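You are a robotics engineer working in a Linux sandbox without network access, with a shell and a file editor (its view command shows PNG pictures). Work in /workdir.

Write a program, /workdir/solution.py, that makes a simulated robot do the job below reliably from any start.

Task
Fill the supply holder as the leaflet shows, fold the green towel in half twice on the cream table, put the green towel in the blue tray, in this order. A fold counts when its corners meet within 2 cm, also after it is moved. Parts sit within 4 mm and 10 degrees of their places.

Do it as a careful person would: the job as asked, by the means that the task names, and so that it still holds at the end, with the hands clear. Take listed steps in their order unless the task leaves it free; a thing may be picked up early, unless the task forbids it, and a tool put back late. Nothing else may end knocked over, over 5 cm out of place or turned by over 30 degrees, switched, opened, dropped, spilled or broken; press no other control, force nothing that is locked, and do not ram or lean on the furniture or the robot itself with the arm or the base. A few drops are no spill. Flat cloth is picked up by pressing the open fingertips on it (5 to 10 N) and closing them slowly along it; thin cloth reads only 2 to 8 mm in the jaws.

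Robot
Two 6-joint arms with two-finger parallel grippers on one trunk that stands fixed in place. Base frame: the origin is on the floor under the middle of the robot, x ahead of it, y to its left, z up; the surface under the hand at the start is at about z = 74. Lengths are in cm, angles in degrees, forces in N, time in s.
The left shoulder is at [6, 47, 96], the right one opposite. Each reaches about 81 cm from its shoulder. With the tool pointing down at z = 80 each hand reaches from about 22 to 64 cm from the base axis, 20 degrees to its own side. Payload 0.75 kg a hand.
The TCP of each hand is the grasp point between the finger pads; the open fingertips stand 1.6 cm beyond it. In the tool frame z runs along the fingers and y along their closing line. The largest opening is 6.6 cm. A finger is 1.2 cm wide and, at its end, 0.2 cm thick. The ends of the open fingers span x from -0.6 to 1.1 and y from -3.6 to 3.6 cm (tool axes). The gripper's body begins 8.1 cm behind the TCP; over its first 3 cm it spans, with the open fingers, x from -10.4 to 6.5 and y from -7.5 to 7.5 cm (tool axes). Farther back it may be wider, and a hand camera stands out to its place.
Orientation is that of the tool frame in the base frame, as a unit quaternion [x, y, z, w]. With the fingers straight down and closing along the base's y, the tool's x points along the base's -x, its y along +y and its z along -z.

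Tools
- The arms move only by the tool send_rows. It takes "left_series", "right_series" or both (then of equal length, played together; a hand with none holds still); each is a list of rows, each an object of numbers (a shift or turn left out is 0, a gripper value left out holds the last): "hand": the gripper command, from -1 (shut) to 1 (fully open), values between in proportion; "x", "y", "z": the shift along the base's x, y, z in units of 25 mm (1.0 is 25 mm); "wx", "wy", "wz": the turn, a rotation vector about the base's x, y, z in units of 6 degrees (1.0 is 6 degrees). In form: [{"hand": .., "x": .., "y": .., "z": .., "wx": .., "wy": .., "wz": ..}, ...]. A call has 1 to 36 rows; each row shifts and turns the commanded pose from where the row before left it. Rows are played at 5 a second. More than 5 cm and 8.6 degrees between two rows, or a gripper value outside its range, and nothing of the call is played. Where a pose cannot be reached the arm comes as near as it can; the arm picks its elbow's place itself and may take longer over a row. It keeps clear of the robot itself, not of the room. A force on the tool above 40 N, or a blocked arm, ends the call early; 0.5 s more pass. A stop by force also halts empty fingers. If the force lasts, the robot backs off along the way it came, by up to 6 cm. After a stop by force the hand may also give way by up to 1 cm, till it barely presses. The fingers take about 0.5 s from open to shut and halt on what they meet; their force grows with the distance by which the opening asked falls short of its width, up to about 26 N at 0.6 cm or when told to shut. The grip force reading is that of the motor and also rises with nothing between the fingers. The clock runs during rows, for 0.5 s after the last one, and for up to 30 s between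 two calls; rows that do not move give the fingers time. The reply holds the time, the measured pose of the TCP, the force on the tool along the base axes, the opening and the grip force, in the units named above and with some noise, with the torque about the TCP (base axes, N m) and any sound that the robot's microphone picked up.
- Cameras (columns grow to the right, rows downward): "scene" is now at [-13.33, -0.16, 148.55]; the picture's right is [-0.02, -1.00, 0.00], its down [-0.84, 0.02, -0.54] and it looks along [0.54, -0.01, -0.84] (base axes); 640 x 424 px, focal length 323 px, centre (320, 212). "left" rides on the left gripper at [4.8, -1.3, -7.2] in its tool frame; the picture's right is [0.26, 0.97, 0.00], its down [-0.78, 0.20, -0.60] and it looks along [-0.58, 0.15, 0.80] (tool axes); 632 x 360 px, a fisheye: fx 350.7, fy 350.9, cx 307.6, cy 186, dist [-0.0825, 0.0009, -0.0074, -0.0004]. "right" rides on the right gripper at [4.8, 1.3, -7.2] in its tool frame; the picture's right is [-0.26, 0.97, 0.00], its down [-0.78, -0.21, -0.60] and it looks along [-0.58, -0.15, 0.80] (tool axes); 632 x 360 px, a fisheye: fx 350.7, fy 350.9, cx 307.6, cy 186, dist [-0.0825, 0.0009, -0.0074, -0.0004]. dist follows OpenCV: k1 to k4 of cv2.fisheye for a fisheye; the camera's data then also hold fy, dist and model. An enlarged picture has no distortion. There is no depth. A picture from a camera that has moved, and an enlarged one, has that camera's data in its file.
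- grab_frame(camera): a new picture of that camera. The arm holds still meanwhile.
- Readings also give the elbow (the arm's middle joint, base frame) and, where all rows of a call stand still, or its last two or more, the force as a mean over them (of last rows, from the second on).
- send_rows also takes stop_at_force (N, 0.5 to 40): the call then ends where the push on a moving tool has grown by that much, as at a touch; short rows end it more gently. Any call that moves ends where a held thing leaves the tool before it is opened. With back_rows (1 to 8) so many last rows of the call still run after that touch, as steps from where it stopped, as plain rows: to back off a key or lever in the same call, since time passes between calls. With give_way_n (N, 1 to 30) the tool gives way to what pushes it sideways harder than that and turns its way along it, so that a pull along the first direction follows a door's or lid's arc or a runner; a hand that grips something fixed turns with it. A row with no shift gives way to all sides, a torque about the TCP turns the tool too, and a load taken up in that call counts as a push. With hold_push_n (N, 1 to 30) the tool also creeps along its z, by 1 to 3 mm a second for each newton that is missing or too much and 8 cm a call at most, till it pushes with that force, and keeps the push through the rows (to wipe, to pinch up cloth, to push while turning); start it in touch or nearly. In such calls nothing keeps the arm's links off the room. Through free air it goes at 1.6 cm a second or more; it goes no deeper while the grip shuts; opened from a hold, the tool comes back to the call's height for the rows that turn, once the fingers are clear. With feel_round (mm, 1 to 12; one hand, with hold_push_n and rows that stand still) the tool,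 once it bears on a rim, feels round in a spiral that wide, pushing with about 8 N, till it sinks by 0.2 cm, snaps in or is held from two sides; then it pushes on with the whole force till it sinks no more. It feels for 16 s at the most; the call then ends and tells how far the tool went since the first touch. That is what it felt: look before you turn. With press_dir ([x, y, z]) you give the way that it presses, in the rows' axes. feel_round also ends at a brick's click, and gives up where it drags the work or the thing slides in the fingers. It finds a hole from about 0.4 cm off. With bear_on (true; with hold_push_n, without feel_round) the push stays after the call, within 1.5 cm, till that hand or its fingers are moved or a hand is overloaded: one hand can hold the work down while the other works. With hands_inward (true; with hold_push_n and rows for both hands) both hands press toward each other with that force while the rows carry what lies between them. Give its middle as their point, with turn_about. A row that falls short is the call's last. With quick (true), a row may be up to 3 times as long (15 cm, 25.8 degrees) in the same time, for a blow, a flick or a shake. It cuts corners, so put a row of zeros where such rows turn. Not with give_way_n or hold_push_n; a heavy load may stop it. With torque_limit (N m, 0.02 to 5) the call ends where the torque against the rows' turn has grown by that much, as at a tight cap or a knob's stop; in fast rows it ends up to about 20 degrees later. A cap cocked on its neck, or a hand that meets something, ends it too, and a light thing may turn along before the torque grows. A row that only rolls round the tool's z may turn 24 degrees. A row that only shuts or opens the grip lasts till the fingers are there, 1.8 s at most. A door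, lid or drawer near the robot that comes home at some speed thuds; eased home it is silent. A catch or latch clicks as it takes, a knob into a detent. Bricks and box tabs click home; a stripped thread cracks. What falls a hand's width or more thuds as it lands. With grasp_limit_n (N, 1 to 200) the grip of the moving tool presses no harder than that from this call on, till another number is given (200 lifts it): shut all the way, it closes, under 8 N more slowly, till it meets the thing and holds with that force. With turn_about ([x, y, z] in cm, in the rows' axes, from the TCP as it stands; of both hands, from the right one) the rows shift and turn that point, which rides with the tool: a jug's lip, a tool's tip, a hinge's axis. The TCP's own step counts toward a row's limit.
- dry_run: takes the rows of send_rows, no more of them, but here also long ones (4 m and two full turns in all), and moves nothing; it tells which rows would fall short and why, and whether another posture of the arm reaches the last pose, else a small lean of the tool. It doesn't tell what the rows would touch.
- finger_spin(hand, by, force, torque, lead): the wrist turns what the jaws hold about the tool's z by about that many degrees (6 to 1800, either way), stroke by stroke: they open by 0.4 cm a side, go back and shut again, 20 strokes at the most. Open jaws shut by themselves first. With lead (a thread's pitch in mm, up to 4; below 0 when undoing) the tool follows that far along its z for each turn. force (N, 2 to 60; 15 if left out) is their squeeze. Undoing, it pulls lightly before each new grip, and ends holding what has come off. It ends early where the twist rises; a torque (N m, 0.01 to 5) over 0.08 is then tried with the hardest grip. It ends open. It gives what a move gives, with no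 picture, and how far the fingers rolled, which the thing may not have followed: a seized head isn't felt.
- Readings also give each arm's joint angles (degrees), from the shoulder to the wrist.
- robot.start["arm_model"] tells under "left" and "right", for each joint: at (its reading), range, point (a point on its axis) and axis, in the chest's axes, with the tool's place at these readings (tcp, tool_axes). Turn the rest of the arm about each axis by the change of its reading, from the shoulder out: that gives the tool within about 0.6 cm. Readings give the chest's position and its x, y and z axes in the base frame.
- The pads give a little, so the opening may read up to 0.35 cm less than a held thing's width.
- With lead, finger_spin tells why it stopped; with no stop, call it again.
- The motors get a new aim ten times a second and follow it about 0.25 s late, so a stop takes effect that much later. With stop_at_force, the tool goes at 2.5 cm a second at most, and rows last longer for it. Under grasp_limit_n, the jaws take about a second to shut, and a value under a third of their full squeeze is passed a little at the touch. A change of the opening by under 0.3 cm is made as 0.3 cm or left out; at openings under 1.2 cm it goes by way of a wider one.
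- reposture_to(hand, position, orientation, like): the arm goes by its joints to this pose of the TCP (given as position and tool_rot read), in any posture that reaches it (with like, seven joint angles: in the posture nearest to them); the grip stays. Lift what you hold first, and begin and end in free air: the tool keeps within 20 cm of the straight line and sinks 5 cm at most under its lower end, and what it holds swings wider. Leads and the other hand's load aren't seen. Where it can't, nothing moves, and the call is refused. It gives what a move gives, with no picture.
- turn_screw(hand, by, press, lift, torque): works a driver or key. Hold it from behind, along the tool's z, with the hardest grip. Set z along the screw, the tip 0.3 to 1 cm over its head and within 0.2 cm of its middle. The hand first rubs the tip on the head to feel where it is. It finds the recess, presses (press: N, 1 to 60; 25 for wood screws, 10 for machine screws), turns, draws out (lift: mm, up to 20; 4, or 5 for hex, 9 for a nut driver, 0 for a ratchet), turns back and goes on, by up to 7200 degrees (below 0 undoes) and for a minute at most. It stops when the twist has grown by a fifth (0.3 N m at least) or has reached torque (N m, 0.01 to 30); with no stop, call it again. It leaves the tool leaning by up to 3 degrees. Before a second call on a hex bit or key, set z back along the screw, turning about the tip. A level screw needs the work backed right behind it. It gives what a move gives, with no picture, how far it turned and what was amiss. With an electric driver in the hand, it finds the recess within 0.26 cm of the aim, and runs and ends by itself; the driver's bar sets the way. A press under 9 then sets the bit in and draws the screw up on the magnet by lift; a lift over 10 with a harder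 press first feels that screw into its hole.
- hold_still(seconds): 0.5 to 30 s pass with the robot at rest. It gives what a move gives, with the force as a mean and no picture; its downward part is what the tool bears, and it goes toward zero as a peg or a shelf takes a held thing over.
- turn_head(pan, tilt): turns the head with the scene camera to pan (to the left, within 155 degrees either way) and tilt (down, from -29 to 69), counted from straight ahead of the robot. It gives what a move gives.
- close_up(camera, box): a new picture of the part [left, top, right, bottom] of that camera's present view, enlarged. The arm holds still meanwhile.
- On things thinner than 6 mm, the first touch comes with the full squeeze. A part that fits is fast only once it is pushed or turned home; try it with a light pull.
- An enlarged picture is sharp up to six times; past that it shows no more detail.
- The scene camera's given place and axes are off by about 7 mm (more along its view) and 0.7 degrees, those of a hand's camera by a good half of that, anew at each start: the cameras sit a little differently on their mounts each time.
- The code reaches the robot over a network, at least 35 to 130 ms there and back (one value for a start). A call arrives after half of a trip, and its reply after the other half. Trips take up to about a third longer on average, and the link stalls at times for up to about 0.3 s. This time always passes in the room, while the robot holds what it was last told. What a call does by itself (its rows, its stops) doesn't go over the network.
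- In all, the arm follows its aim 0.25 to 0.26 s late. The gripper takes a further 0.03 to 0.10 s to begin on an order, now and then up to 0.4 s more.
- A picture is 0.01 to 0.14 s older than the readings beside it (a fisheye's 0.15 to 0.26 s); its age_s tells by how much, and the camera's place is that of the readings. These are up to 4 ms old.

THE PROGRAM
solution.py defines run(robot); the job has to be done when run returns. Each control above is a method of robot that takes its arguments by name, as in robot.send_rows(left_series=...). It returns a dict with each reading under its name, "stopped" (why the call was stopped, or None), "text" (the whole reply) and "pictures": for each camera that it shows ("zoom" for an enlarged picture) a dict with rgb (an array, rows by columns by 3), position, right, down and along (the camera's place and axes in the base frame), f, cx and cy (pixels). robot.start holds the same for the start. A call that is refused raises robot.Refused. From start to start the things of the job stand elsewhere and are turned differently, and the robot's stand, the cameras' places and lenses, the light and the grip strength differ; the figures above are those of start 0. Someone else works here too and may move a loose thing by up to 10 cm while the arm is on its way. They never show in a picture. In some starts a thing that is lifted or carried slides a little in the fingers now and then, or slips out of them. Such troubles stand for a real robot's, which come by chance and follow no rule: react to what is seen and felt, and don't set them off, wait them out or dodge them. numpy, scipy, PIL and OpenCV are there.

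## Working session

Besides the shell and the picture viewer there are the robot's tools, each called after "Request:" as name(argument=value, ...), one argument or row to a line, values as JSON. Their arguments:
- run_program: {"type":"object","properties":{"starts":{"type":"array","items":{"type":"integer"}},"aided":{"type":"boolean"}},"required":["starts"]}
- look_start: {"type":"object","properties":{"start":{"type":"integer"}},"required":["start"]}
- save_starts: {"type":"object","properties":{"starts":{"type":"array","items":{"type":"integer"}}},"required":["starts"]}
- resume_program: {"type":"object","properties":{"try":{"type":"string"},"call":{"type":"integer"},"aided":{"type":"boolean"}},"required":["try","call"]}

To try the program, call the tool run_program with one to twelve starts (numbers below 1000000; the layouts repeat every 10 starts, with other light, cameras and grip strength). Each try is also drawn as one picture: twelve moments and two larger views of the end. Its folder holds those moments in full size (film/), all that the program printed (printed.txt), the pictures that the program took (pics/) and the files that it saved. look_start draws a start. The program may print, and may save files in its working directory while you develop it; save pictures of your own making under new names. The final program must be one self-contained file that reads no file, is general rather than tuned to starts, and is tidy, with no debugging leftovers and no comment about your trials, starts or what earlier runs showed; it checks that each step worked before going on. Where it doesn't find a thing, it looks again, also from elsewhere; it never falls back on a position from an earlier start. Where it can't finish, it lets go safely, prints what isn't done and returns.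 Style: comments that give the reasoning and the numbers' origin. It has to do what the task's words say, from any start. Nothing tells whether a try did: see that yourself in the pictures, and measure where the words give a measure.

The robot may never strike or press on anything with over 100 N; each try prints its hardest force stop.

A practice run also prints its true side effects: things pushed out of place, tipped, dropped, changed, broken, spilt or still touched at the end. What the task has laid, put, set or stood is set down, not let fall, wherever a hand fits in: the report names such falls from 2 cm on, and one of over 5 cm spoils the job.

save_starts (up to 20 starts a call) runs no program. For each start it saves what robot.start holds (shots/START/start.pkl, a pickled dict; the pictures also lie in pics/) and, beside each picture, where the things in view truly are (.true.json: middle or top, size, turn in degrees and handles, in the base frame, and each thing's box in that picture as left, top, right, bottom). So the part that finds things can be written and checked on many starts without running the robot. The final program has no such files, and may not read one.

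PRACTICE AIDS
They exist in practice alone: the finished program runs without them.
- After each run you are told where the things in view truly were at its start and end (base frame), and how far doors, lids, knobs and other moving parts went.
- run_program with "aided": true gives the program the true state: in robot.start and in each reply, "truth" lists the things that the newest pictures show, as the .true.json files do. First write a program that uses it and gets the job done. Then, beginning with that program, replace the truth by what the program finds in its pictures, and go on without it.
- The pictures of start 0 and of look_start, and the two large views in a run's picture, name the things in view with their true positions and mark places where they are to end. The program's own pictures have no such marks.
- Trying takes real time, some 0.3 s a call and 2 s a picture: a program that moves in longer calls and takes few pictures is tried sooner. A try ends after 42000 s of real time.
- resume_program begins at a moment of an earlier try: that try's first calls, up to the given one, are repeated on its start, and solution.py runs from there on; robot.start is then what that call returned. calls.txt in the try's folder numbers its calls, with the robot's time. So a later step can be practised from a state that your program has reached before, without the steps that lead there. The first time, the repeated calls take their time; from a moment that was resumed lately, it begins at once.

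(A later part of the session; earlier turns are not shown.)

View /workdir/pics/a.png

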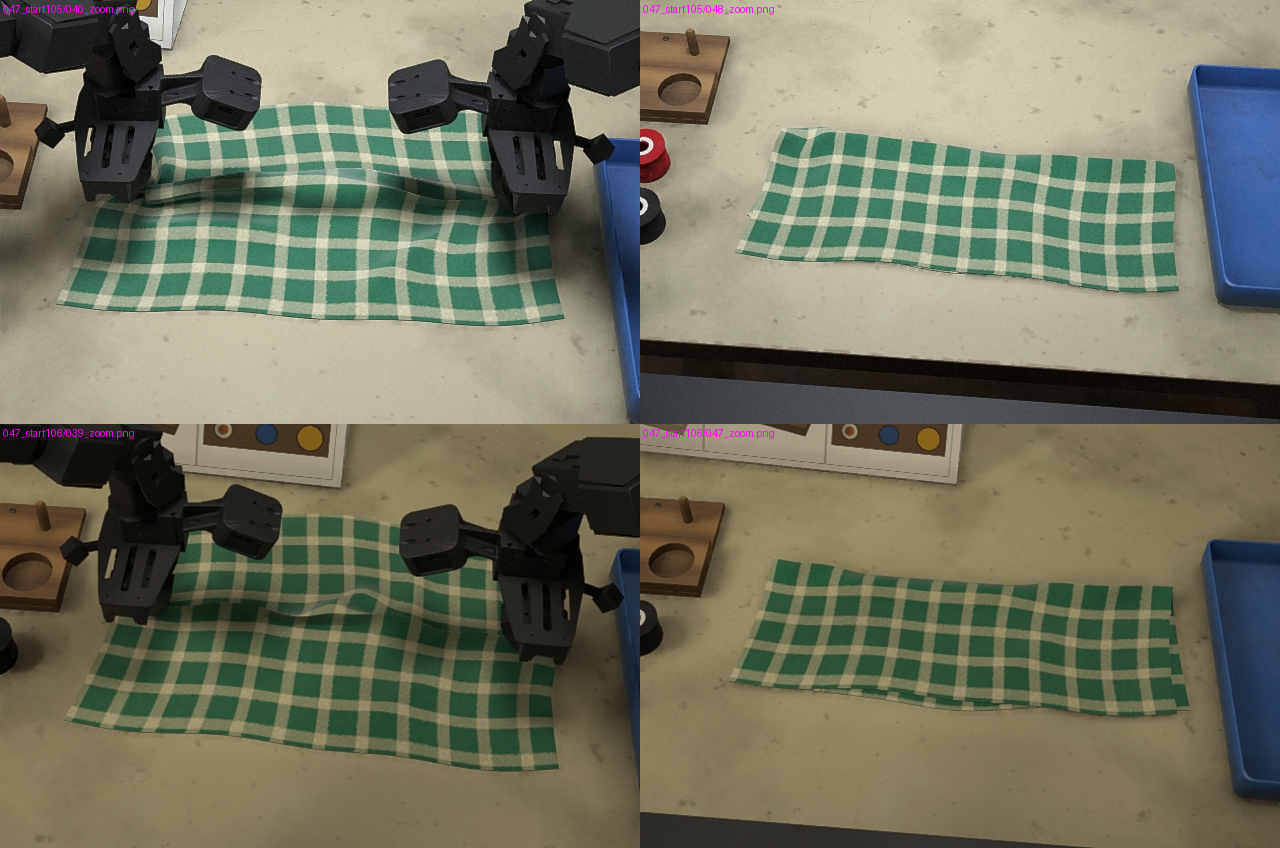

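```bash
cd /workdir; ls -la src dev; wc -l src/*.py dev/*.py; cat build.sh
```

```text
dev:
total 272
drwxr-xr-x 2 agent agent  4096 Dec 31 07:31 .
drwxr-xr-x 8 agent agent  4096 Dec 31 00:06 ..
-rw-r--r-- 1 agent agent  6394 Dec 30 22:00 005_start0.pkl
-rw-r--r-- 1 agent agent  6394 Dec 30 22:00 005_start13.pkl
-rw-r--r-- 1 agent agent  6394 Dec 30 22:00 005_start25.pkl
-rw-r--r-- 1 agent agent  1896 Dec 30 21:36 base0.py
-rw-r--r-- 1 agent agent  9243 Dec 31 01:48 cloth_NL.py
-rw-r--r-- 1 agent agent 10527 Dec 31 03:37 cloth_T1.py
-rwxr-xr-x 1 agent agent   234 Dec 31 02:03 cs.sh
-rw-r--r-- 1 agent agent  3403 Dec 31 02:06 devlib.py
-rw-r--r-- 1 agent agent  7281 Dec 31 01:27 devlib_old.py
-rw-r--r-- 1 agent agent  2848 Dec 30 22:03 exp1.py
-rw-r--r-- 1 agent agent  1611 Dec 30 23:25 exp10.py
-rw-r--r-- 1 agent agent   985 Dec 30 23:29 exp11.py
-rw-r--r-- 1 agent agent  1036 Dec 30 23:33 exp12.py
-rw-r--r-- 1 agent agent   874 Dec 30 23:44 exp13.py
-rw-r--r-- 1 agent agent   530 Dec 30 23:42 exp14.py
-rw-r--r-- 1 agent agent   468 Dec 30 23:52 exp15.py
-rw-r--r-- 1 agent agent  1311 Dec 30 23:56 exp16.py
-rw-r--r-- 1 agent agent   388 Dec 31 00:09 exp17.py
-rw-r--r-- 1 agent agent   864 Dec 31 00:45 exp18.py
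-rw-r--r-- 1 agent agent   827 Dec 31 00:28 exp19.py
-rw-r--r-- 1 agent agent  1130 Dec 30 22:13 exp2.py
-rw-r--r-- 1 agent agent   767 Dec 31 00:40 exp20.py
-rw-r--r-- 1 agent agent   584 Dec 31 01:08 exp21.py
-rw-r--r-- 1 agent agent   330 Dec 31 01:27 exp22.py
-rw-r--r-- 1 agent agent   423 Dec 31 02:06 exp23.py
-rw-r--r-- 1 agent agent   867 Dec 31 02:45 exp24.py
-rw-r--r-- 1 agent agent   454 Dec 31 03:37 exp25.py
-rw-r--r-- 1 agent agent  2864 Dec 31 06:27 exp26.py
-rw-r--r-- 1 agent agent  1276 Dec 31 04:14 exp27.py
-rw-r--r-- 1 agent agent  1298 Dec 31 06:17 exp28.py
-rw-r--r-- 1 agent agent  2919 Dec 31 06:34 exp29.py
-rw-r--r-- 1 agent agent  1499 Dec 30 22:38 exp3.py
-rw-r--r-- 1 agent agent   937 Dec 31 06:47 exp30.py
-rw-r--r-- 1 agent agent   765 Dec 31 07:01 exp31.py
-rw-r--r-- 1 agent agent  1050 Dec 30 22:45 exp4.py
-rw-r--r-- 1 agent agent  1270 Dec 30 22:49 exp5.py
-rw-r--r-- 1 agent agent  1059 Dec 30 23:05 exp6.py
-rw-r--r-- 1 agent agent  1157 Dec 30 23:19 exp7.py
-rw-r--r-- 1 agent agent   924 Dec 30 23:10 exp8.py
-rw-r--r-- 1 agent agent   877 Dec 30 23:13 exp9.py
-rw-r--r-- 1 agent agent  5821 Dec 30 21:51 fit_holder.py
-rw-r--r-- 1 agent agent  3531 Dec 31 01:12 fit_holder2.py
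-rw-r--r-- 1 agent agent  3046 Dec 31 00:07 fit_parts.py
-rwxr-xr-x 1 agent agent   653 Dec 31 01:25 fs.sh
-rw-r--r-- 1 agent agent  1476 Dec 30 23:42 ik.py
-rw-r--r-- 1 agent agent  1759 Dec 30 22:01 jfit.py
-rw-r--r-- 1 agent agent   644 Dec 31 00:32 joints.py
-rwxr-xr-x 1 agent agent   292 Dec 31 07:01 last.sh
-rw-r--r-- 1 agent agent  1247 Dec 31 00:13 lib.py
-rwxr-xr-x 1 agent agent   117 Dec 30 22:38 mk.sh
-rw-r--r-- 1 agent agent   486 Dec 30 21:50 off.py
-rw-r--r-- 1 agent agent  1025 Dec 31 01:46 shape.py
-rwxr-xr-x 1 agent agent   319 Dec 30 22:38 show.sh
-rw-r--r-- 1 agent agent  1116 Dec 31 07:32 t_mount.py
-rw-r--r-- 1 agent agent  1034 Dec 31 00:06 t_parts.py
-rw-r--r-- 1 agent agent   552 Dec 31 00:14 t_survey.py
-rw-r--r-- 1 agent agent  2655 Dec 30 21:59 towel_align.py

src:
total 92
drwxr-xr-x 2 agent agent  4096 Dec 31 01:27 .
drwxr-xr-x 8 agent agent  4096 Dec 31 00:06 ..
-rw-r--r-- 1 agent agent  5095 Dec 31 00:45 10_geometry.py
-rw-r--r-- 1 agent agent 15895 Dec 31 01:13 15_things.py
-rw-r--r-- 1 agent agent 12987 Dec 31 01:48 20_robot.py
-rw-r--r-- 1 agent agent  4966 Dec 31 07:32 30_calib.py
-rw-r--r-- 1 agent agent 11313 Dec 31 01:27 40_survey.py
-rw-r--r-- 1 agent agent 11258 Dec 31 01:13 50_fill.py
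-rw-r--r-- 1 agent agent 10435 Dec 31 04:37 60_cloth.py
   135 src/10_geometry.py
   301 src/15_things.py
   253 src/20_robot.py
    92 src/30_calib.py
   213 src/40_survey.py
   226 src/50_fill.py
   182 src/60_cloth.py
    40 dev/base0.py
   166 dev/cloth_NL.py
   185 dev/cloth_T1.py
    61 dev/devlib.py
   140 dev/devlib_old.py
    59 dev/exp1.py
    27 dev/exp10.py
    18 dev/exp11.py
    18 dev/exp12.py
    16 dev/exp13.py
     7 dev/exp14.py
    11 dev/exp15.py
    24 dev/exp16.py
     5 dev/exp17.py
    13 dev/exp18.py
    17 dev/exp19.py
    26 dev/exp2.py
    14 dev/exp20.py
    11 dev/exp21.py
     4 dev/exp22.py
     6 dev/exp23.py
    14 dev/exp24.py
     7 dev/exp25.py
    44 dev/exp26.py
    18 dev/exp27.py
    18 dev/exp28.py
    41 dev/exp29.py
    25 dev/exp3.py
    14 dev/exp30.py
    11 dev/exp31.py
    15 dev/exp4.py
    22 dev/exp5.py
    19 dev/exp6.py
    19 dev/exp7.py
    17 dev/exp8.py
    17 dev/exp9.py
   104 dev/fit_holder.py
    54 dev/fit_holder2.py
    45 dev/fit_parts.py
    29 dev/ik.py
    35 dev/jfit.py
    15 dev/joints.py
    20 dev/lib.py
    11 dev/off.py
    18 dev/shape.py
    24 dev/t_mount.py
    16 dev/t_parts.py
     9 dev/t_survey.py
    52 dev/towel_align.py
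  3003 total
#!/bin/bash
# [CAL=file.pkl] build.sh [extra dev files...]: concatenates the sources into solution.py
cd /workdir
if [ $# -gt 0 ]; then cat src/[1-8]*.py dev/devlib.py "$@" > solution.py; else cat src/*.py > solution.py; fi
if [ -n "$CAL" ]; then echo "CAL='$(base64 -w0 $CAL)'" >> solution.py; fi
python3 -c "import ast;ast.parse(open('solution.py').read())"
```

```bash
cd /workdir; cat src/10_geometry.py src/15_things.py
```

```text
import copy
import itertools

import cv2
import numpy as np
from scipy.optimize import least_squares, linear_sum_assignment
from scipy.spatial.transform import Rotation

TABLE = 74.0                       # height of the table top (task text)
UP = np.array([0.0, 0.0, 1.0])
DOWN = np.diag([-1.0, 1.0, -1.0])  # fingers straight down, closing along y
TIP = 1.6                          # open fingertips beyond the TCP (task text)


class Trouble(Exception):
    """A step did not work and cannot be mended."""


class Setback(Exception):
    """An attempt did not work; the hand is empty and free to try again."""


# ---------------------------------------------------------------- geometry

def rot(degrees):
    """Rotation matrix of a rotation vector in degrees."""
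    return Rotation.from_rotvec(np.asarray(degrees, float), degrees=True).as_matrix()


def rotvec(matrix):
    return Rotation.from_matrix(matrix).as_rotvec(degrees=True)


def unit(v):
    v = np.asarray(v, float)
    return v / (np.linalg.norm(v, axis=-1, keepdims=True) + 1e-12)


def norm(v):
    return np.linalg.norm(v, axis=-1)


def heading(v):
    return np.degrees(np.arctan2(v[1], v[0]))


def at(xy, z):
    """The point(s) xy at height z."""
    xy = np.asarray(xy, float)[..., :2]
    return np.concatenate([xy, np.full(xy.shape[:-1] + (1,), float(z))], axis=-1)


def sample(image, uv, outside=0):
    """Bilinear look-up of an image at an array of pixel places."""
    flat = np.nan_to_num(np.asarray(uv, np.float32).reshape(-1, 2), nan=-9).clip(-9, 30000)
    rows = np.pad(flat, ((0, -len(flat) % 1024), (0, 0))).reshape(-1, 1024, 2)  # remap limits its width
    out = cv2.remap(image, rows, None, cv2.INTER_LINEAR, borderValue=(outside,) * 3)
    return out.reshape((-1,) + image.shape[2:])[:len(flat)].reshape(np.shape(uv)[:-1] + image.shape[2:])


def blur(image, sigma):
    return cv2.GaussianBlur(image.astype(np.float32), (0, 0), sigma)


def disc(radius):
    size = 2 * int(round(radius)) + 1
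    return cv2.getStructuringElement(cv2.MORPH_ELLIPSE, (size, size))


class View:
    """A picture with its camera (pinhole or fisheye)."""

    def __init__(self, picture):
        self.rgb = np.ascontiguousarray(picture["rgb"], np.uint8)
        self.pos = np.array(picture["position"], float)
        u, _, vt = np.linalg.svd(np.column_stack([picture[k] for k in ("right", "down", "along")]))
        self.axes = u @ vt
        self.focal = np.array([picture["f"], picture.get("fy", picture["f"])], float)
        self.centre = np.array([picture["cx"], picture["cy"]], float)
        self.size = np.array(self.rgb.shape[1::-1])
        self.dist = np.array(picture["dist"], float) if picture.get("model") == "fisheye" else None
        self.maps = {}  # colour maps, made when first needed

    def _bend(self, angle):
        return angle * (1 + sum(k * angle ** (2 * i + 2) for i, k in enumerate(self.dist)))

    def project(self, points):
        c = (np.asarray(points, float) - self.pos) @ self.axes
        if self.dist is None:
            return self.centre + self.focal * c[..., :2] / np.maximum(c[..., 2:], 1e-3)
        r = norm(c[..., :2])[..., None] + 1e-9
        angle = np.minimum(np.arctan2(r, c[..., 2:]), 1.3)  # the lens model folds back beyond this
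        return self.centre + self.focal * c[..., :2] * self._bend(angle) / r

    def rays(self, uv):
        m = (np.asarray(uv, float) - self.centre) / self.focal
        if self.dist is None:
            return unit(at(m, 1)) @ self.axes.T
        r = norm(m)[..., None] + 1e-9
        angles = np.linspace(0, 1.3, 400)
        angle = np.interp(r, self._bend(angles), angles)
        return np.concatenate([m / r * np.sin(angle), np.cos(angle)], axis=-1) @ self.axes.T

    def on_plane(self, uv, z):
        """Where the pixels' rays meet the level plane at height z."""
        d = self.rays(uv)
        return self.pos + d * (z - self.pos[2]) / np.minimum(d[..., 2:], -1e-3)

    def inside(self, uv, margin=0):
        return np.all((uv >= margin) & (uv <= self.size - 1 - margin), axis=-1)

    def moved(self, change, pivot):
        """This view with its camera turned about pivot (change[:3], degrees) and shifted (change[3:])."""
        view, turn = copy.copy(self), rot(change[:3])
        view.axes = turn @ self.axes
        view.pos = pivot + turn @ (self.pos - pivot) + change[3:]
        return view


class Plan:
    """A square grid over a level rectangle, for looking at the table straight from above."""

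    def __init__(self, low, high, cell, z):
        self.low, self.cell, self.z = np.array(low, float)[:2], cell, z
        self.shape = tuple(np.ceil((np.array(high)[:2] - self.low) / cell).astype(int))[::-1]
        self.points = self.place(np.dstack(np.meshgrid(np.arange(self.shape[1]), np.arange(self.shape[0]))))

    def place(self, ij):
        return at(self.low + np.asarray(ij) * self.cell, self.z)

    def index(self, points):
        return (np.asarray(points)[..., :2] - self.low) / self.cell

    def draw(self, view, image):
        return sample(image, view.project(self.points))

# ---------------------------------------------------------------- shapes of the things

class Solid:
    """A rigid thing with a pose; subclasses give its shape in its own axes."""

    def __init__(self, pos, axes=np.eye(3)):
        self.pos, self.axes = np.array(pos, float), axes

    def local(self, points):
        return (points - self.pos) @ self.axes

    def world(self, points):
        return self.pos + np.asarray(points, float) @ self.axes.T

    def posed(self, pos, axes):
        thing = copy.copy(self)
        thing.pos, thing.axes = np.array(pos, float), axes
        return thing

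    def moved(self, change, pivot):
        turn = rot(change[:3])
        return self.posed(pivot + turn @ (self.pos - pivot) + change[3:], turn @ self.axes)

    def levelled(self):
        """The thing flat on the table, with the same heading."""
        return self.posed(at(self.pos, TABLE), rot([0, 0, heading(self.axes[:, 0])]))

    def distance(self, points):
        """Signed distance of points from the surface (a lower bound off the corners)."""
        return self.gap(self.local(points))


def box_gap(points, low, high):
    return np.maximum(np.subtract(low, points), points - high).max(-1)


def line(a, b, step=0.3):
    """Points along an edge, ends left out, each with the edge's direction."""
    a, b = np.array(a, float), np.array(b, float)
    count = max(int(norm(b - a) / step), 1)
    points = a + (np.arange(count)[:, None] + 0.5) / count * (b - a)
    return np.hstack([points, np.tile(unit(b - a), (count, 1))])


def ring(centre, radius, step=0.25):
    a = np.linspace(0, 2 * np.pi, max(int(2 * np.pi * radius / step), 8), endpoint=False)
    out, along = np.c_[np.cos(a), np.sin(a), 0 * a], np.c_[-np.sin(a), np.cos(a), 0 * a]
    return np.hstack([np.array(centre) + radius * out, along])


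def flanks(foot, lower, upper, eye):
    """The two outlines, seen from eye, of an upright cone between the rings lower and upper (height, radius)."""
    (z0, r0), (z1, r1) = lower, upper
    towards = eye - at(foot, 0)
    slope = (r1 - r0) / (z1 - z0)
    cosine = (r0 + slope * (towards[2] - z0)) / max(norm(towards[:2]), 1e-6)
    if abs(cosine) >= 1:
        return []
    ways = [rot([0, 0, s * np.degrees(np.arccos(cosine))]) @ unit(at(towards, 0)) for s in (-1, 1)]
    return [line(at(foot, z0) + r0 * way, at(foot, z1) + r1 * way, 0.2) for way in ways]


class Part(Solid):
    """A round part, its origin in the middle of its foot. Its profile runs from the foot's rim up and then
    in over the top, as (height, radius, colour of the band that ends there)."""

    def __init__(self, name, colour, profile):
        super().__init__(np.zeros(3))
        self.name, self.colour, self.profile = name, colour, profile
        self.height, self.radius = max(p[0] for p in profile), max(p[1] for p in profile)
        self.top_radius = max(p[1] for p in profile if p[0] == self.height)
        self.bands = [(a[:2], b[:2], b[2]) for a, b in zip(profile, profile[1:])]

    def gap(self, points):
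        side = [p for a, b, _ in self.bands if b[0] > a[0] for p in (a, b)]
        z = points[..., 2]
        radius = np.interp(z, [p[0] for p in side], [p[1] for p in side])
        return np.maximum(norm(points[..., :2]) - radius, np.maximum(-z, z - self.height))

    def edges(self, eye):
        found = [ring([0, 0, z], r) for z, r, _ in self.profile if r > 0]
        return np.vstack(found + [e for a, b, _ in self.bands if b[0] > a[0] for e in flanks([0, 0], a, b, eye)])

    def patches(self):
        """Sample points of the surface with their normals, areas and colours."""
        out = []
        for (z0, r0), (z1, r1), colour in self.bands:
            length = np.hypot(z1 - z0, r1 - r0)
            rings = int(np.ceil(length / 0.9)) if colour else 0
            for t in (np.arange(rings) + 0.5) / max(rings, 1):
                z, r = z0 + t * (z1 - z0), r0 + t * (r1 - r0)
                for way in ring([0, 0, 0], 1, 0.6)[:, :3]:
                    normal = (way * (z1 - z0) - UP * (r1 - r0)) / length
                    out.append((way * r + UP * z, normal, r * length / rings, colour))
        return [np.array(column) for column in zip(*out)]


def spool(colour):
    return Part(f"{colour} spool", colour, [(0, 2.2, None), (3.0, 2.2, colour), (3.0, 1.11, colour),
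                                            (3.0, 0.69, "white"), (3.0, 0, None)])


# The supplies in the order of the leaflet's steps; sizes as measured in close pictures.
PARTS = [spool("red"), spool("black"), spool("green"),
         Part("glue bottle", "orange", [(0, 1.45, None), (1.5, 1.5, None), (3.94, 1.5, "orange"), (4.58, 1.5, None),
                                        (5.37, 0.8, "white"), (6.06, 0.8, "orange"), (7.8, 0.19, "orange"),
                                        (7.8, 0, None)]),
         Part("grease pot", "yellow", [(0, 2.07, None), (2.36, 2.14, "black"), (3.3, 2.15, "yellow"), (3.3, 0, "yellow")]),
         Part("fuse jar", "blue", [(0, 1.71, None), (3.22, 1.78, None), (4.2, 1.8, "blue"), (4.2, 0, "blue")])]


class Holder(Solid):
    """The supply holder, its origin at the middle of its front foot edge and x towards its back: a plate
    with a raised rail of three pockets in front and three pegs behind (measured in close pictures)."""

    WIDTH, DEPTH, FLOOR = 20.93, 12.0, 0.8
    RAIL_DEPTH, RAIL_TOP = 5.8, 1.95
    POCKETS = [(2.92, 7.25, 1.62), (2.92, 0, 1.88), (2.92, -7.25, 2.23)]   # x, y, radius; left to right
    PEGS = [(9.25, 7.25, 0.5), (9.25, 0, 0.5), (9.25, -7.25, 0.5)]
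    PEG_TOP, PEG_TAPER = 4.21, 0.6

    def gap(self, points):
        half, z = self.WIDTH / 2, points[..., 2]
        plate = box_gap(points, [0, -half, 0], [self.DEPTH, half, self.FLOOR])
        rail = box_gap(points, [0, -half, 0], [self.RAIL_DEPTH, half, self.RAIL_TOP])
        for x, y, r in self.POCKETS:
            rail = np.maximum(rail, r - norm(points[..., :2] - [x, y]))
        pegs = [np.maximum(norm(points[..., :2] - [x, y]) - r, z - self.PEG_TOP) for x, y, r in self.PEGS]
        return np.min([plate, rail] + pegs, axis=0)

    def edges(self, eye):
        half, back, rail, floor, top = self.WIDTH / 2, self.DEPTH, self.RAIL_DEPTH, self.FLOOR, self.RAIL_TOP
        found = [line([x, -half, z], [x, half, z]) for x, z in ((0, 0), (0, top), (rail, top), (back, floor))]
        for y in (-half, half):
            found += [line([x0, y, z], [x1, y, z]) for x0, x1, z in ((0, rail, top), (rail, back, floor), (0, back, 0))]
        for x, y, r in self.POCKETS:
            found += [ring([x, y, top], r), ring([x, y, floor], r)]
        for x, y, r in self.PEGS:
            found += flanks([x, y], (floor, r), (self.PEG_TOP - self.PEG_TAPER, r), eye) + [ring([x, y, floor], r)]
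        return np.vstack(found)


class Tray(Solid):
    """The blue tray, its origin in the middle of its foot and x along its length."""

    HALF, HEIGHT, WALL, FLOOR = np.array([13.0, 10.0]), 3.5, 0.3, 0.4

    def gap(self, points):
        hollow = box_gap(points, at(self.WALL - self.HALF, self.FLOOR), at(self.HALF - self.WALL, 99))
        return np.maximum(box_gap(points, at(-self.HALF, 0), at(self.HALF, self.HEIGHT)), -hollow)

    def edges(self, eye):
        corners = self.HALF * [[1, 1], [1, -1], [-1, -1], [-1, 1], [1, 1]]
        return np.vstack([line(at(a, z), at(b, z), 0.5) for a, b in zip(corners, corners[1:]) for z in (0, self.HEIGHT)])


# ---------------------------------------------------------------- seeing

# Hue (degrees), saturation and brightness (table = 1) of each colour, once the picture is balanced on the table.
COLOURS = {"red": ((-25, 10), (0.42, 2), (0.2, 9)), "orange": ((15, 34), (0.6, 2), (0.3, 9)),
           "yellow": ((38, 58), (0.56, 2), (0.4, 9)), "green": ((100, 170), (0.3, 2), (0.12, 9)),
           "blue": ((198, 238), (0.33, 2), (0.15, 9)), "wood": ((17, 38), (0.4, 0.7), (0.25, 1.0)),
           "black": ((-99, 999), (-1, 0.5), (-1, 0.42)), "white": ((-99, 999), (-1, 0.19), (0.6, 9)),
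           "cream": ((28, 62), (0.15, 0.37), (0.55, 1.5))}
CREAM, PAPER = np.array([1.0, 0.93, 0.75]), np.array([1.1, 1.05, 0.96])   # table and leaflet in the same light


def table_colour(view):
    """Exposure and colour cast differ between pictures; the bare table is the commonest pale yellowish tone."""
    uv = np.dstack(np.meshgrid(np.arange(0, view.size[0], 4), np.arange(0, view.size[1], 4)))
    rgb = view.rgb[::4, ::4].astype(np.float32)
    hue, saturation, value = cv2.cvtColor(rgb, cv2.COLOR_RGB2HSV).transpose(2, 0, 1)
    pale = (hue > 25) & (hue < 70) & (saturation > 0.14) & (saturation < 0.42) & (value > 50)
    pale &= view.rays(uv)[..., 2] < -0.6   # flatter rays meet the leaflet or the wall
    if pale.sum() < 60:
        return 160 * CREAM
    return np.median(rgb[pale & (value >= np.percentile(value[pale], 30))], axis=0)


def colour_map(view, name):
    """For each pixel, from 0 to 1, how well it has that colour."""
    if name not in view.maps:
        if "hsv" not in view.maps:
            balanced = blur(view.rgb, 0.7) * (CREAM / view.maps.get("table", table_colour(view)))
            view.maps["hsv"] = cv2.cvtColor(balanced.astype(np.float32), cv2.COLOR_RGB2HSV)
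            view.maps["hsv"][..., 0] = (view.maps["hsv"][..., 0] + 60) % 360 - 60
        low, high = np.array(COLOURS[name], np.float32).T
        hsv = view.maps["hsv"]
        view.maps[name] = np.clip(0.5 + np.minimum(hsv - low, high - hsv) / np.float32([6, 0.1, 0.15]), 0, 1).prod(2)
    return view.maps[name]


def part_scores(view, part, feet, mask=None):
    """How well the picture shows the part, turned as it is now, with its foot at each of the places feet.

    1 is a full match of its colours with none of its main colour round about; mask marks hidden pixels.
    """
    points, normals, areas, colours = part.patches()
    points, normals = feet[:, None] + points @ part.axes.T, normals @ part.axes.T
    weights = areas * np.clip((unit(view.pos - points) * normals).sum(2) - 0.15, 0, None)
    uv = view.project(points)
    whole = weights.sum(1)
    weights = weights * view.inside(uv) * (1 if mask is None else 1 - sample(mask, uv))
    match = np.zeros(weights.shape)
    for colour in set(colours):
        match[:, colours == colour] = sample(colour_map(view, colour), uv[:, colours == colour])
    score = np.ones(len(feet))
    for colour in set(colours):  # each colour has to be there, however small its area; a hidden one tells nothing
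        own = colours == colour
        score *= ((weights * match)[:, own].sum(1) + 0.007 * whole) / (weights[:, own].sum(1) + 0.01 * whole)
    halo = ring([0, 0, part.height], part.top_radius + 0.6, 0.8)[:, :3] @ part.axes.T
    outward, halo = unit(halo - halo.mean(0)), feet[:, None] + halo
    uv = view.project(halo)
    beyond = ((unit(view.pos - halo) * outward).sum(2) < 0) * view.inside(uv) * (1 if mask is None else 1 - sample(mask, uv))
    spill = (sample(colour_map(view, part.colour), uv) * beyond).sum(1) / (beyond.sum(1) + 0.5)
    return score ** (1 / len(set(colours))) * (1 - spill) * (weights.sum(1) > 0.5 * whole)


def best_foot(view, part, feet, mask=None):
    """The best of these places for the part, refined between them, and its score."""
    scores = part_scores(view, part, feet, mask)
    fine = feet[np.argsort(scores)[-6:], None] + at(list(itertools.product(np.arange(-0.3, 0.31, 0.15), repeat=2)), 0)
    scores = part_scores(view, part, fine.reshape(-1, 3), mask)
    return fine.reshape(-1, 3)[scores.argmax()], scores.max()


def edge_offsets(image, uv, normals, reach):
    """How far along its normal the nearest clear step of colour lies from each pixel; NaN where there is none."""
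    steps = np.arange(-reach - 1, reach + 1.01, 0.5)
    across = uv[:, None] + steps[:, None] * normals[:, None]
    along = normals[:, None, ::-1] * [1, -1]
    profile = np.mean([sample(image, across + k * along) for k in (-1.5, 0, 1.5)], axis=0)
    slope, steps = norm(profile[:, 2:] - profile[:, :-2]), steps[1:-1]
    best, rows = np.argmax((slope * np.exp(-0.5 * (steps / reach) ** 2))[:, 1:-1], 1) + 1, np.arange(len(uv))
    a, b, c = (slope[rows, best + k] for k in (-1, 0, 1))
    offsets = steps[best] + 0.25 * np.clip((a - c) / (a - 2 * b + c - 1e-9), -1, 1)
    return np.where((b > 3.5) & (b >= a) & (b >= c), offsets, np.nan)


def seen_edges(view, thing, others=(), mask=None):
    """The thing's edge points that nothing hides in this picture: places, pixels, and the edges' normals there."""
    edges = thing.edges(thing.local(view.pos))
    points, tangents = thing.world(edges[:, :3]), edges[:, 3:] @ thing.axes.T
    uv = view.project(points)
    sight = points[:, None] + unit(view.pos - points)[:, None] * np.geomspace(0.12, 11, 22)[:, None]
    clear = view.inside(uv, 5) & (thing.distance(sight).min(1) > -0.02)
    for other in others:
        clear &= other.distance(sight).min(1) > 0.15
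    if mask is not None:
        clear &= sample(mask, uv) == 0
    along = unit(view.project(points + 0.01 * tangents) - uv)
    return points[clear], uv[clear], along[clear, ::-1] * [1, -1]


def align(view, thing, spread, reaches, pivot=None, start=None, others=(), mask=None):
    """Turn (about pivot) and shift a thing till its edges lie on the picture's.

    spread is how far each of the six may be expected to be off, reaches are the search widths in pixels.
    Returns the change and the share of the visible edge points that found an edge within 1.2 pixels.
    """
    pivot = thing.pos if pivot is None else pivot
    change, share = np.zeros(6) if start is None else np.array(start, float), 0.0
    image, prior = blur(view.rgb, 0.7), np.diag(1 / np.maximum(spread, 1e-3) ** 2)
    for reach in reaches:
        points, uv, normals = seen_edges(view, thing.moved(change, pivot), others, mask)
        if len(points) < 20:
            return change, 0.0
        offsets = edge_offsets(image, uv, normals, reach)
        found = np.isfinite(offsets)
        arms = points - pivot - change[3:]
        moves = [np.cross(np.radians(e), arms) for e in np.eye(3)] + list(np.eye(3))
        slopes = np.column_stack([((view.project(points + 0.01 * m) - uv) * normals).sum(1) * 100 for m in moves])[found]
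        step, offsets = np.zeros(6), offsets[found]
        for _ in range(6):  # Cauchy weights; neighbouring points err alike, so each counts for a tenth
            weights = 0.1 / ((0.2 * reach) ** 2 + (offsets - slopes @ step) ** 2)
            step = np.linalg.solve((slopes.T * weights) @ slopes + prior, (slopes.T * weights) @ offsets - prior @ change)
        change = change + step
        share = np.sum(np.abs(offsets - slopes @ step) < 1.2) / len(points)
    return change, share


def rough_shift(view, thing, span, others=(), mask=None):
    """The level shift, up to span cm, that lays most of the thing's edges on steps in the picture."""
    points, _, normals = seen_edges(view, thing, others, mask)
    shifts = at(list(itertools.product(np.arange(-span, span + 0.01, 0.2), repeat=2)), 0)
    uv, image = view.project(points + shifts[:, None]), blur(view.rgb, 1.5)
    steps = np.minimum(norm(sample(image, uv + 2 * normals) - sample(image, uv - 2 * normals)), 25)
    steps = np.where(view.inside(uv, 4) & (True if mask is None else sample(mask, uv) == 0), steps, 8)
    return np.r_[0, 0, 0, shifts[steps.sum(1).argmax()]]


def blobs(mask, close=0, least=1):
    """Outer contours of a mask's patches, the largest first."""
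    mask = cv2.morphologyEx(mask.astype(np.uint8), cv2.MORPH_CLOSE, disc(close))
    contours = cv2.findContours(mask, cv2.RETR_EXTERNAL, cv2.CHAIN_APPROX_NONE)[0]
    return sorted((c[:, 0] for c in contours if cv2.contourArea(c) >= least), key=lambda c: -cv2.contourArea(c))


def filled(contour, shape):
    return cv2.fillPoly(np.zeros(shape[:2], np.uint8), [np.round(contour).astype(np.int32)], 1)
```

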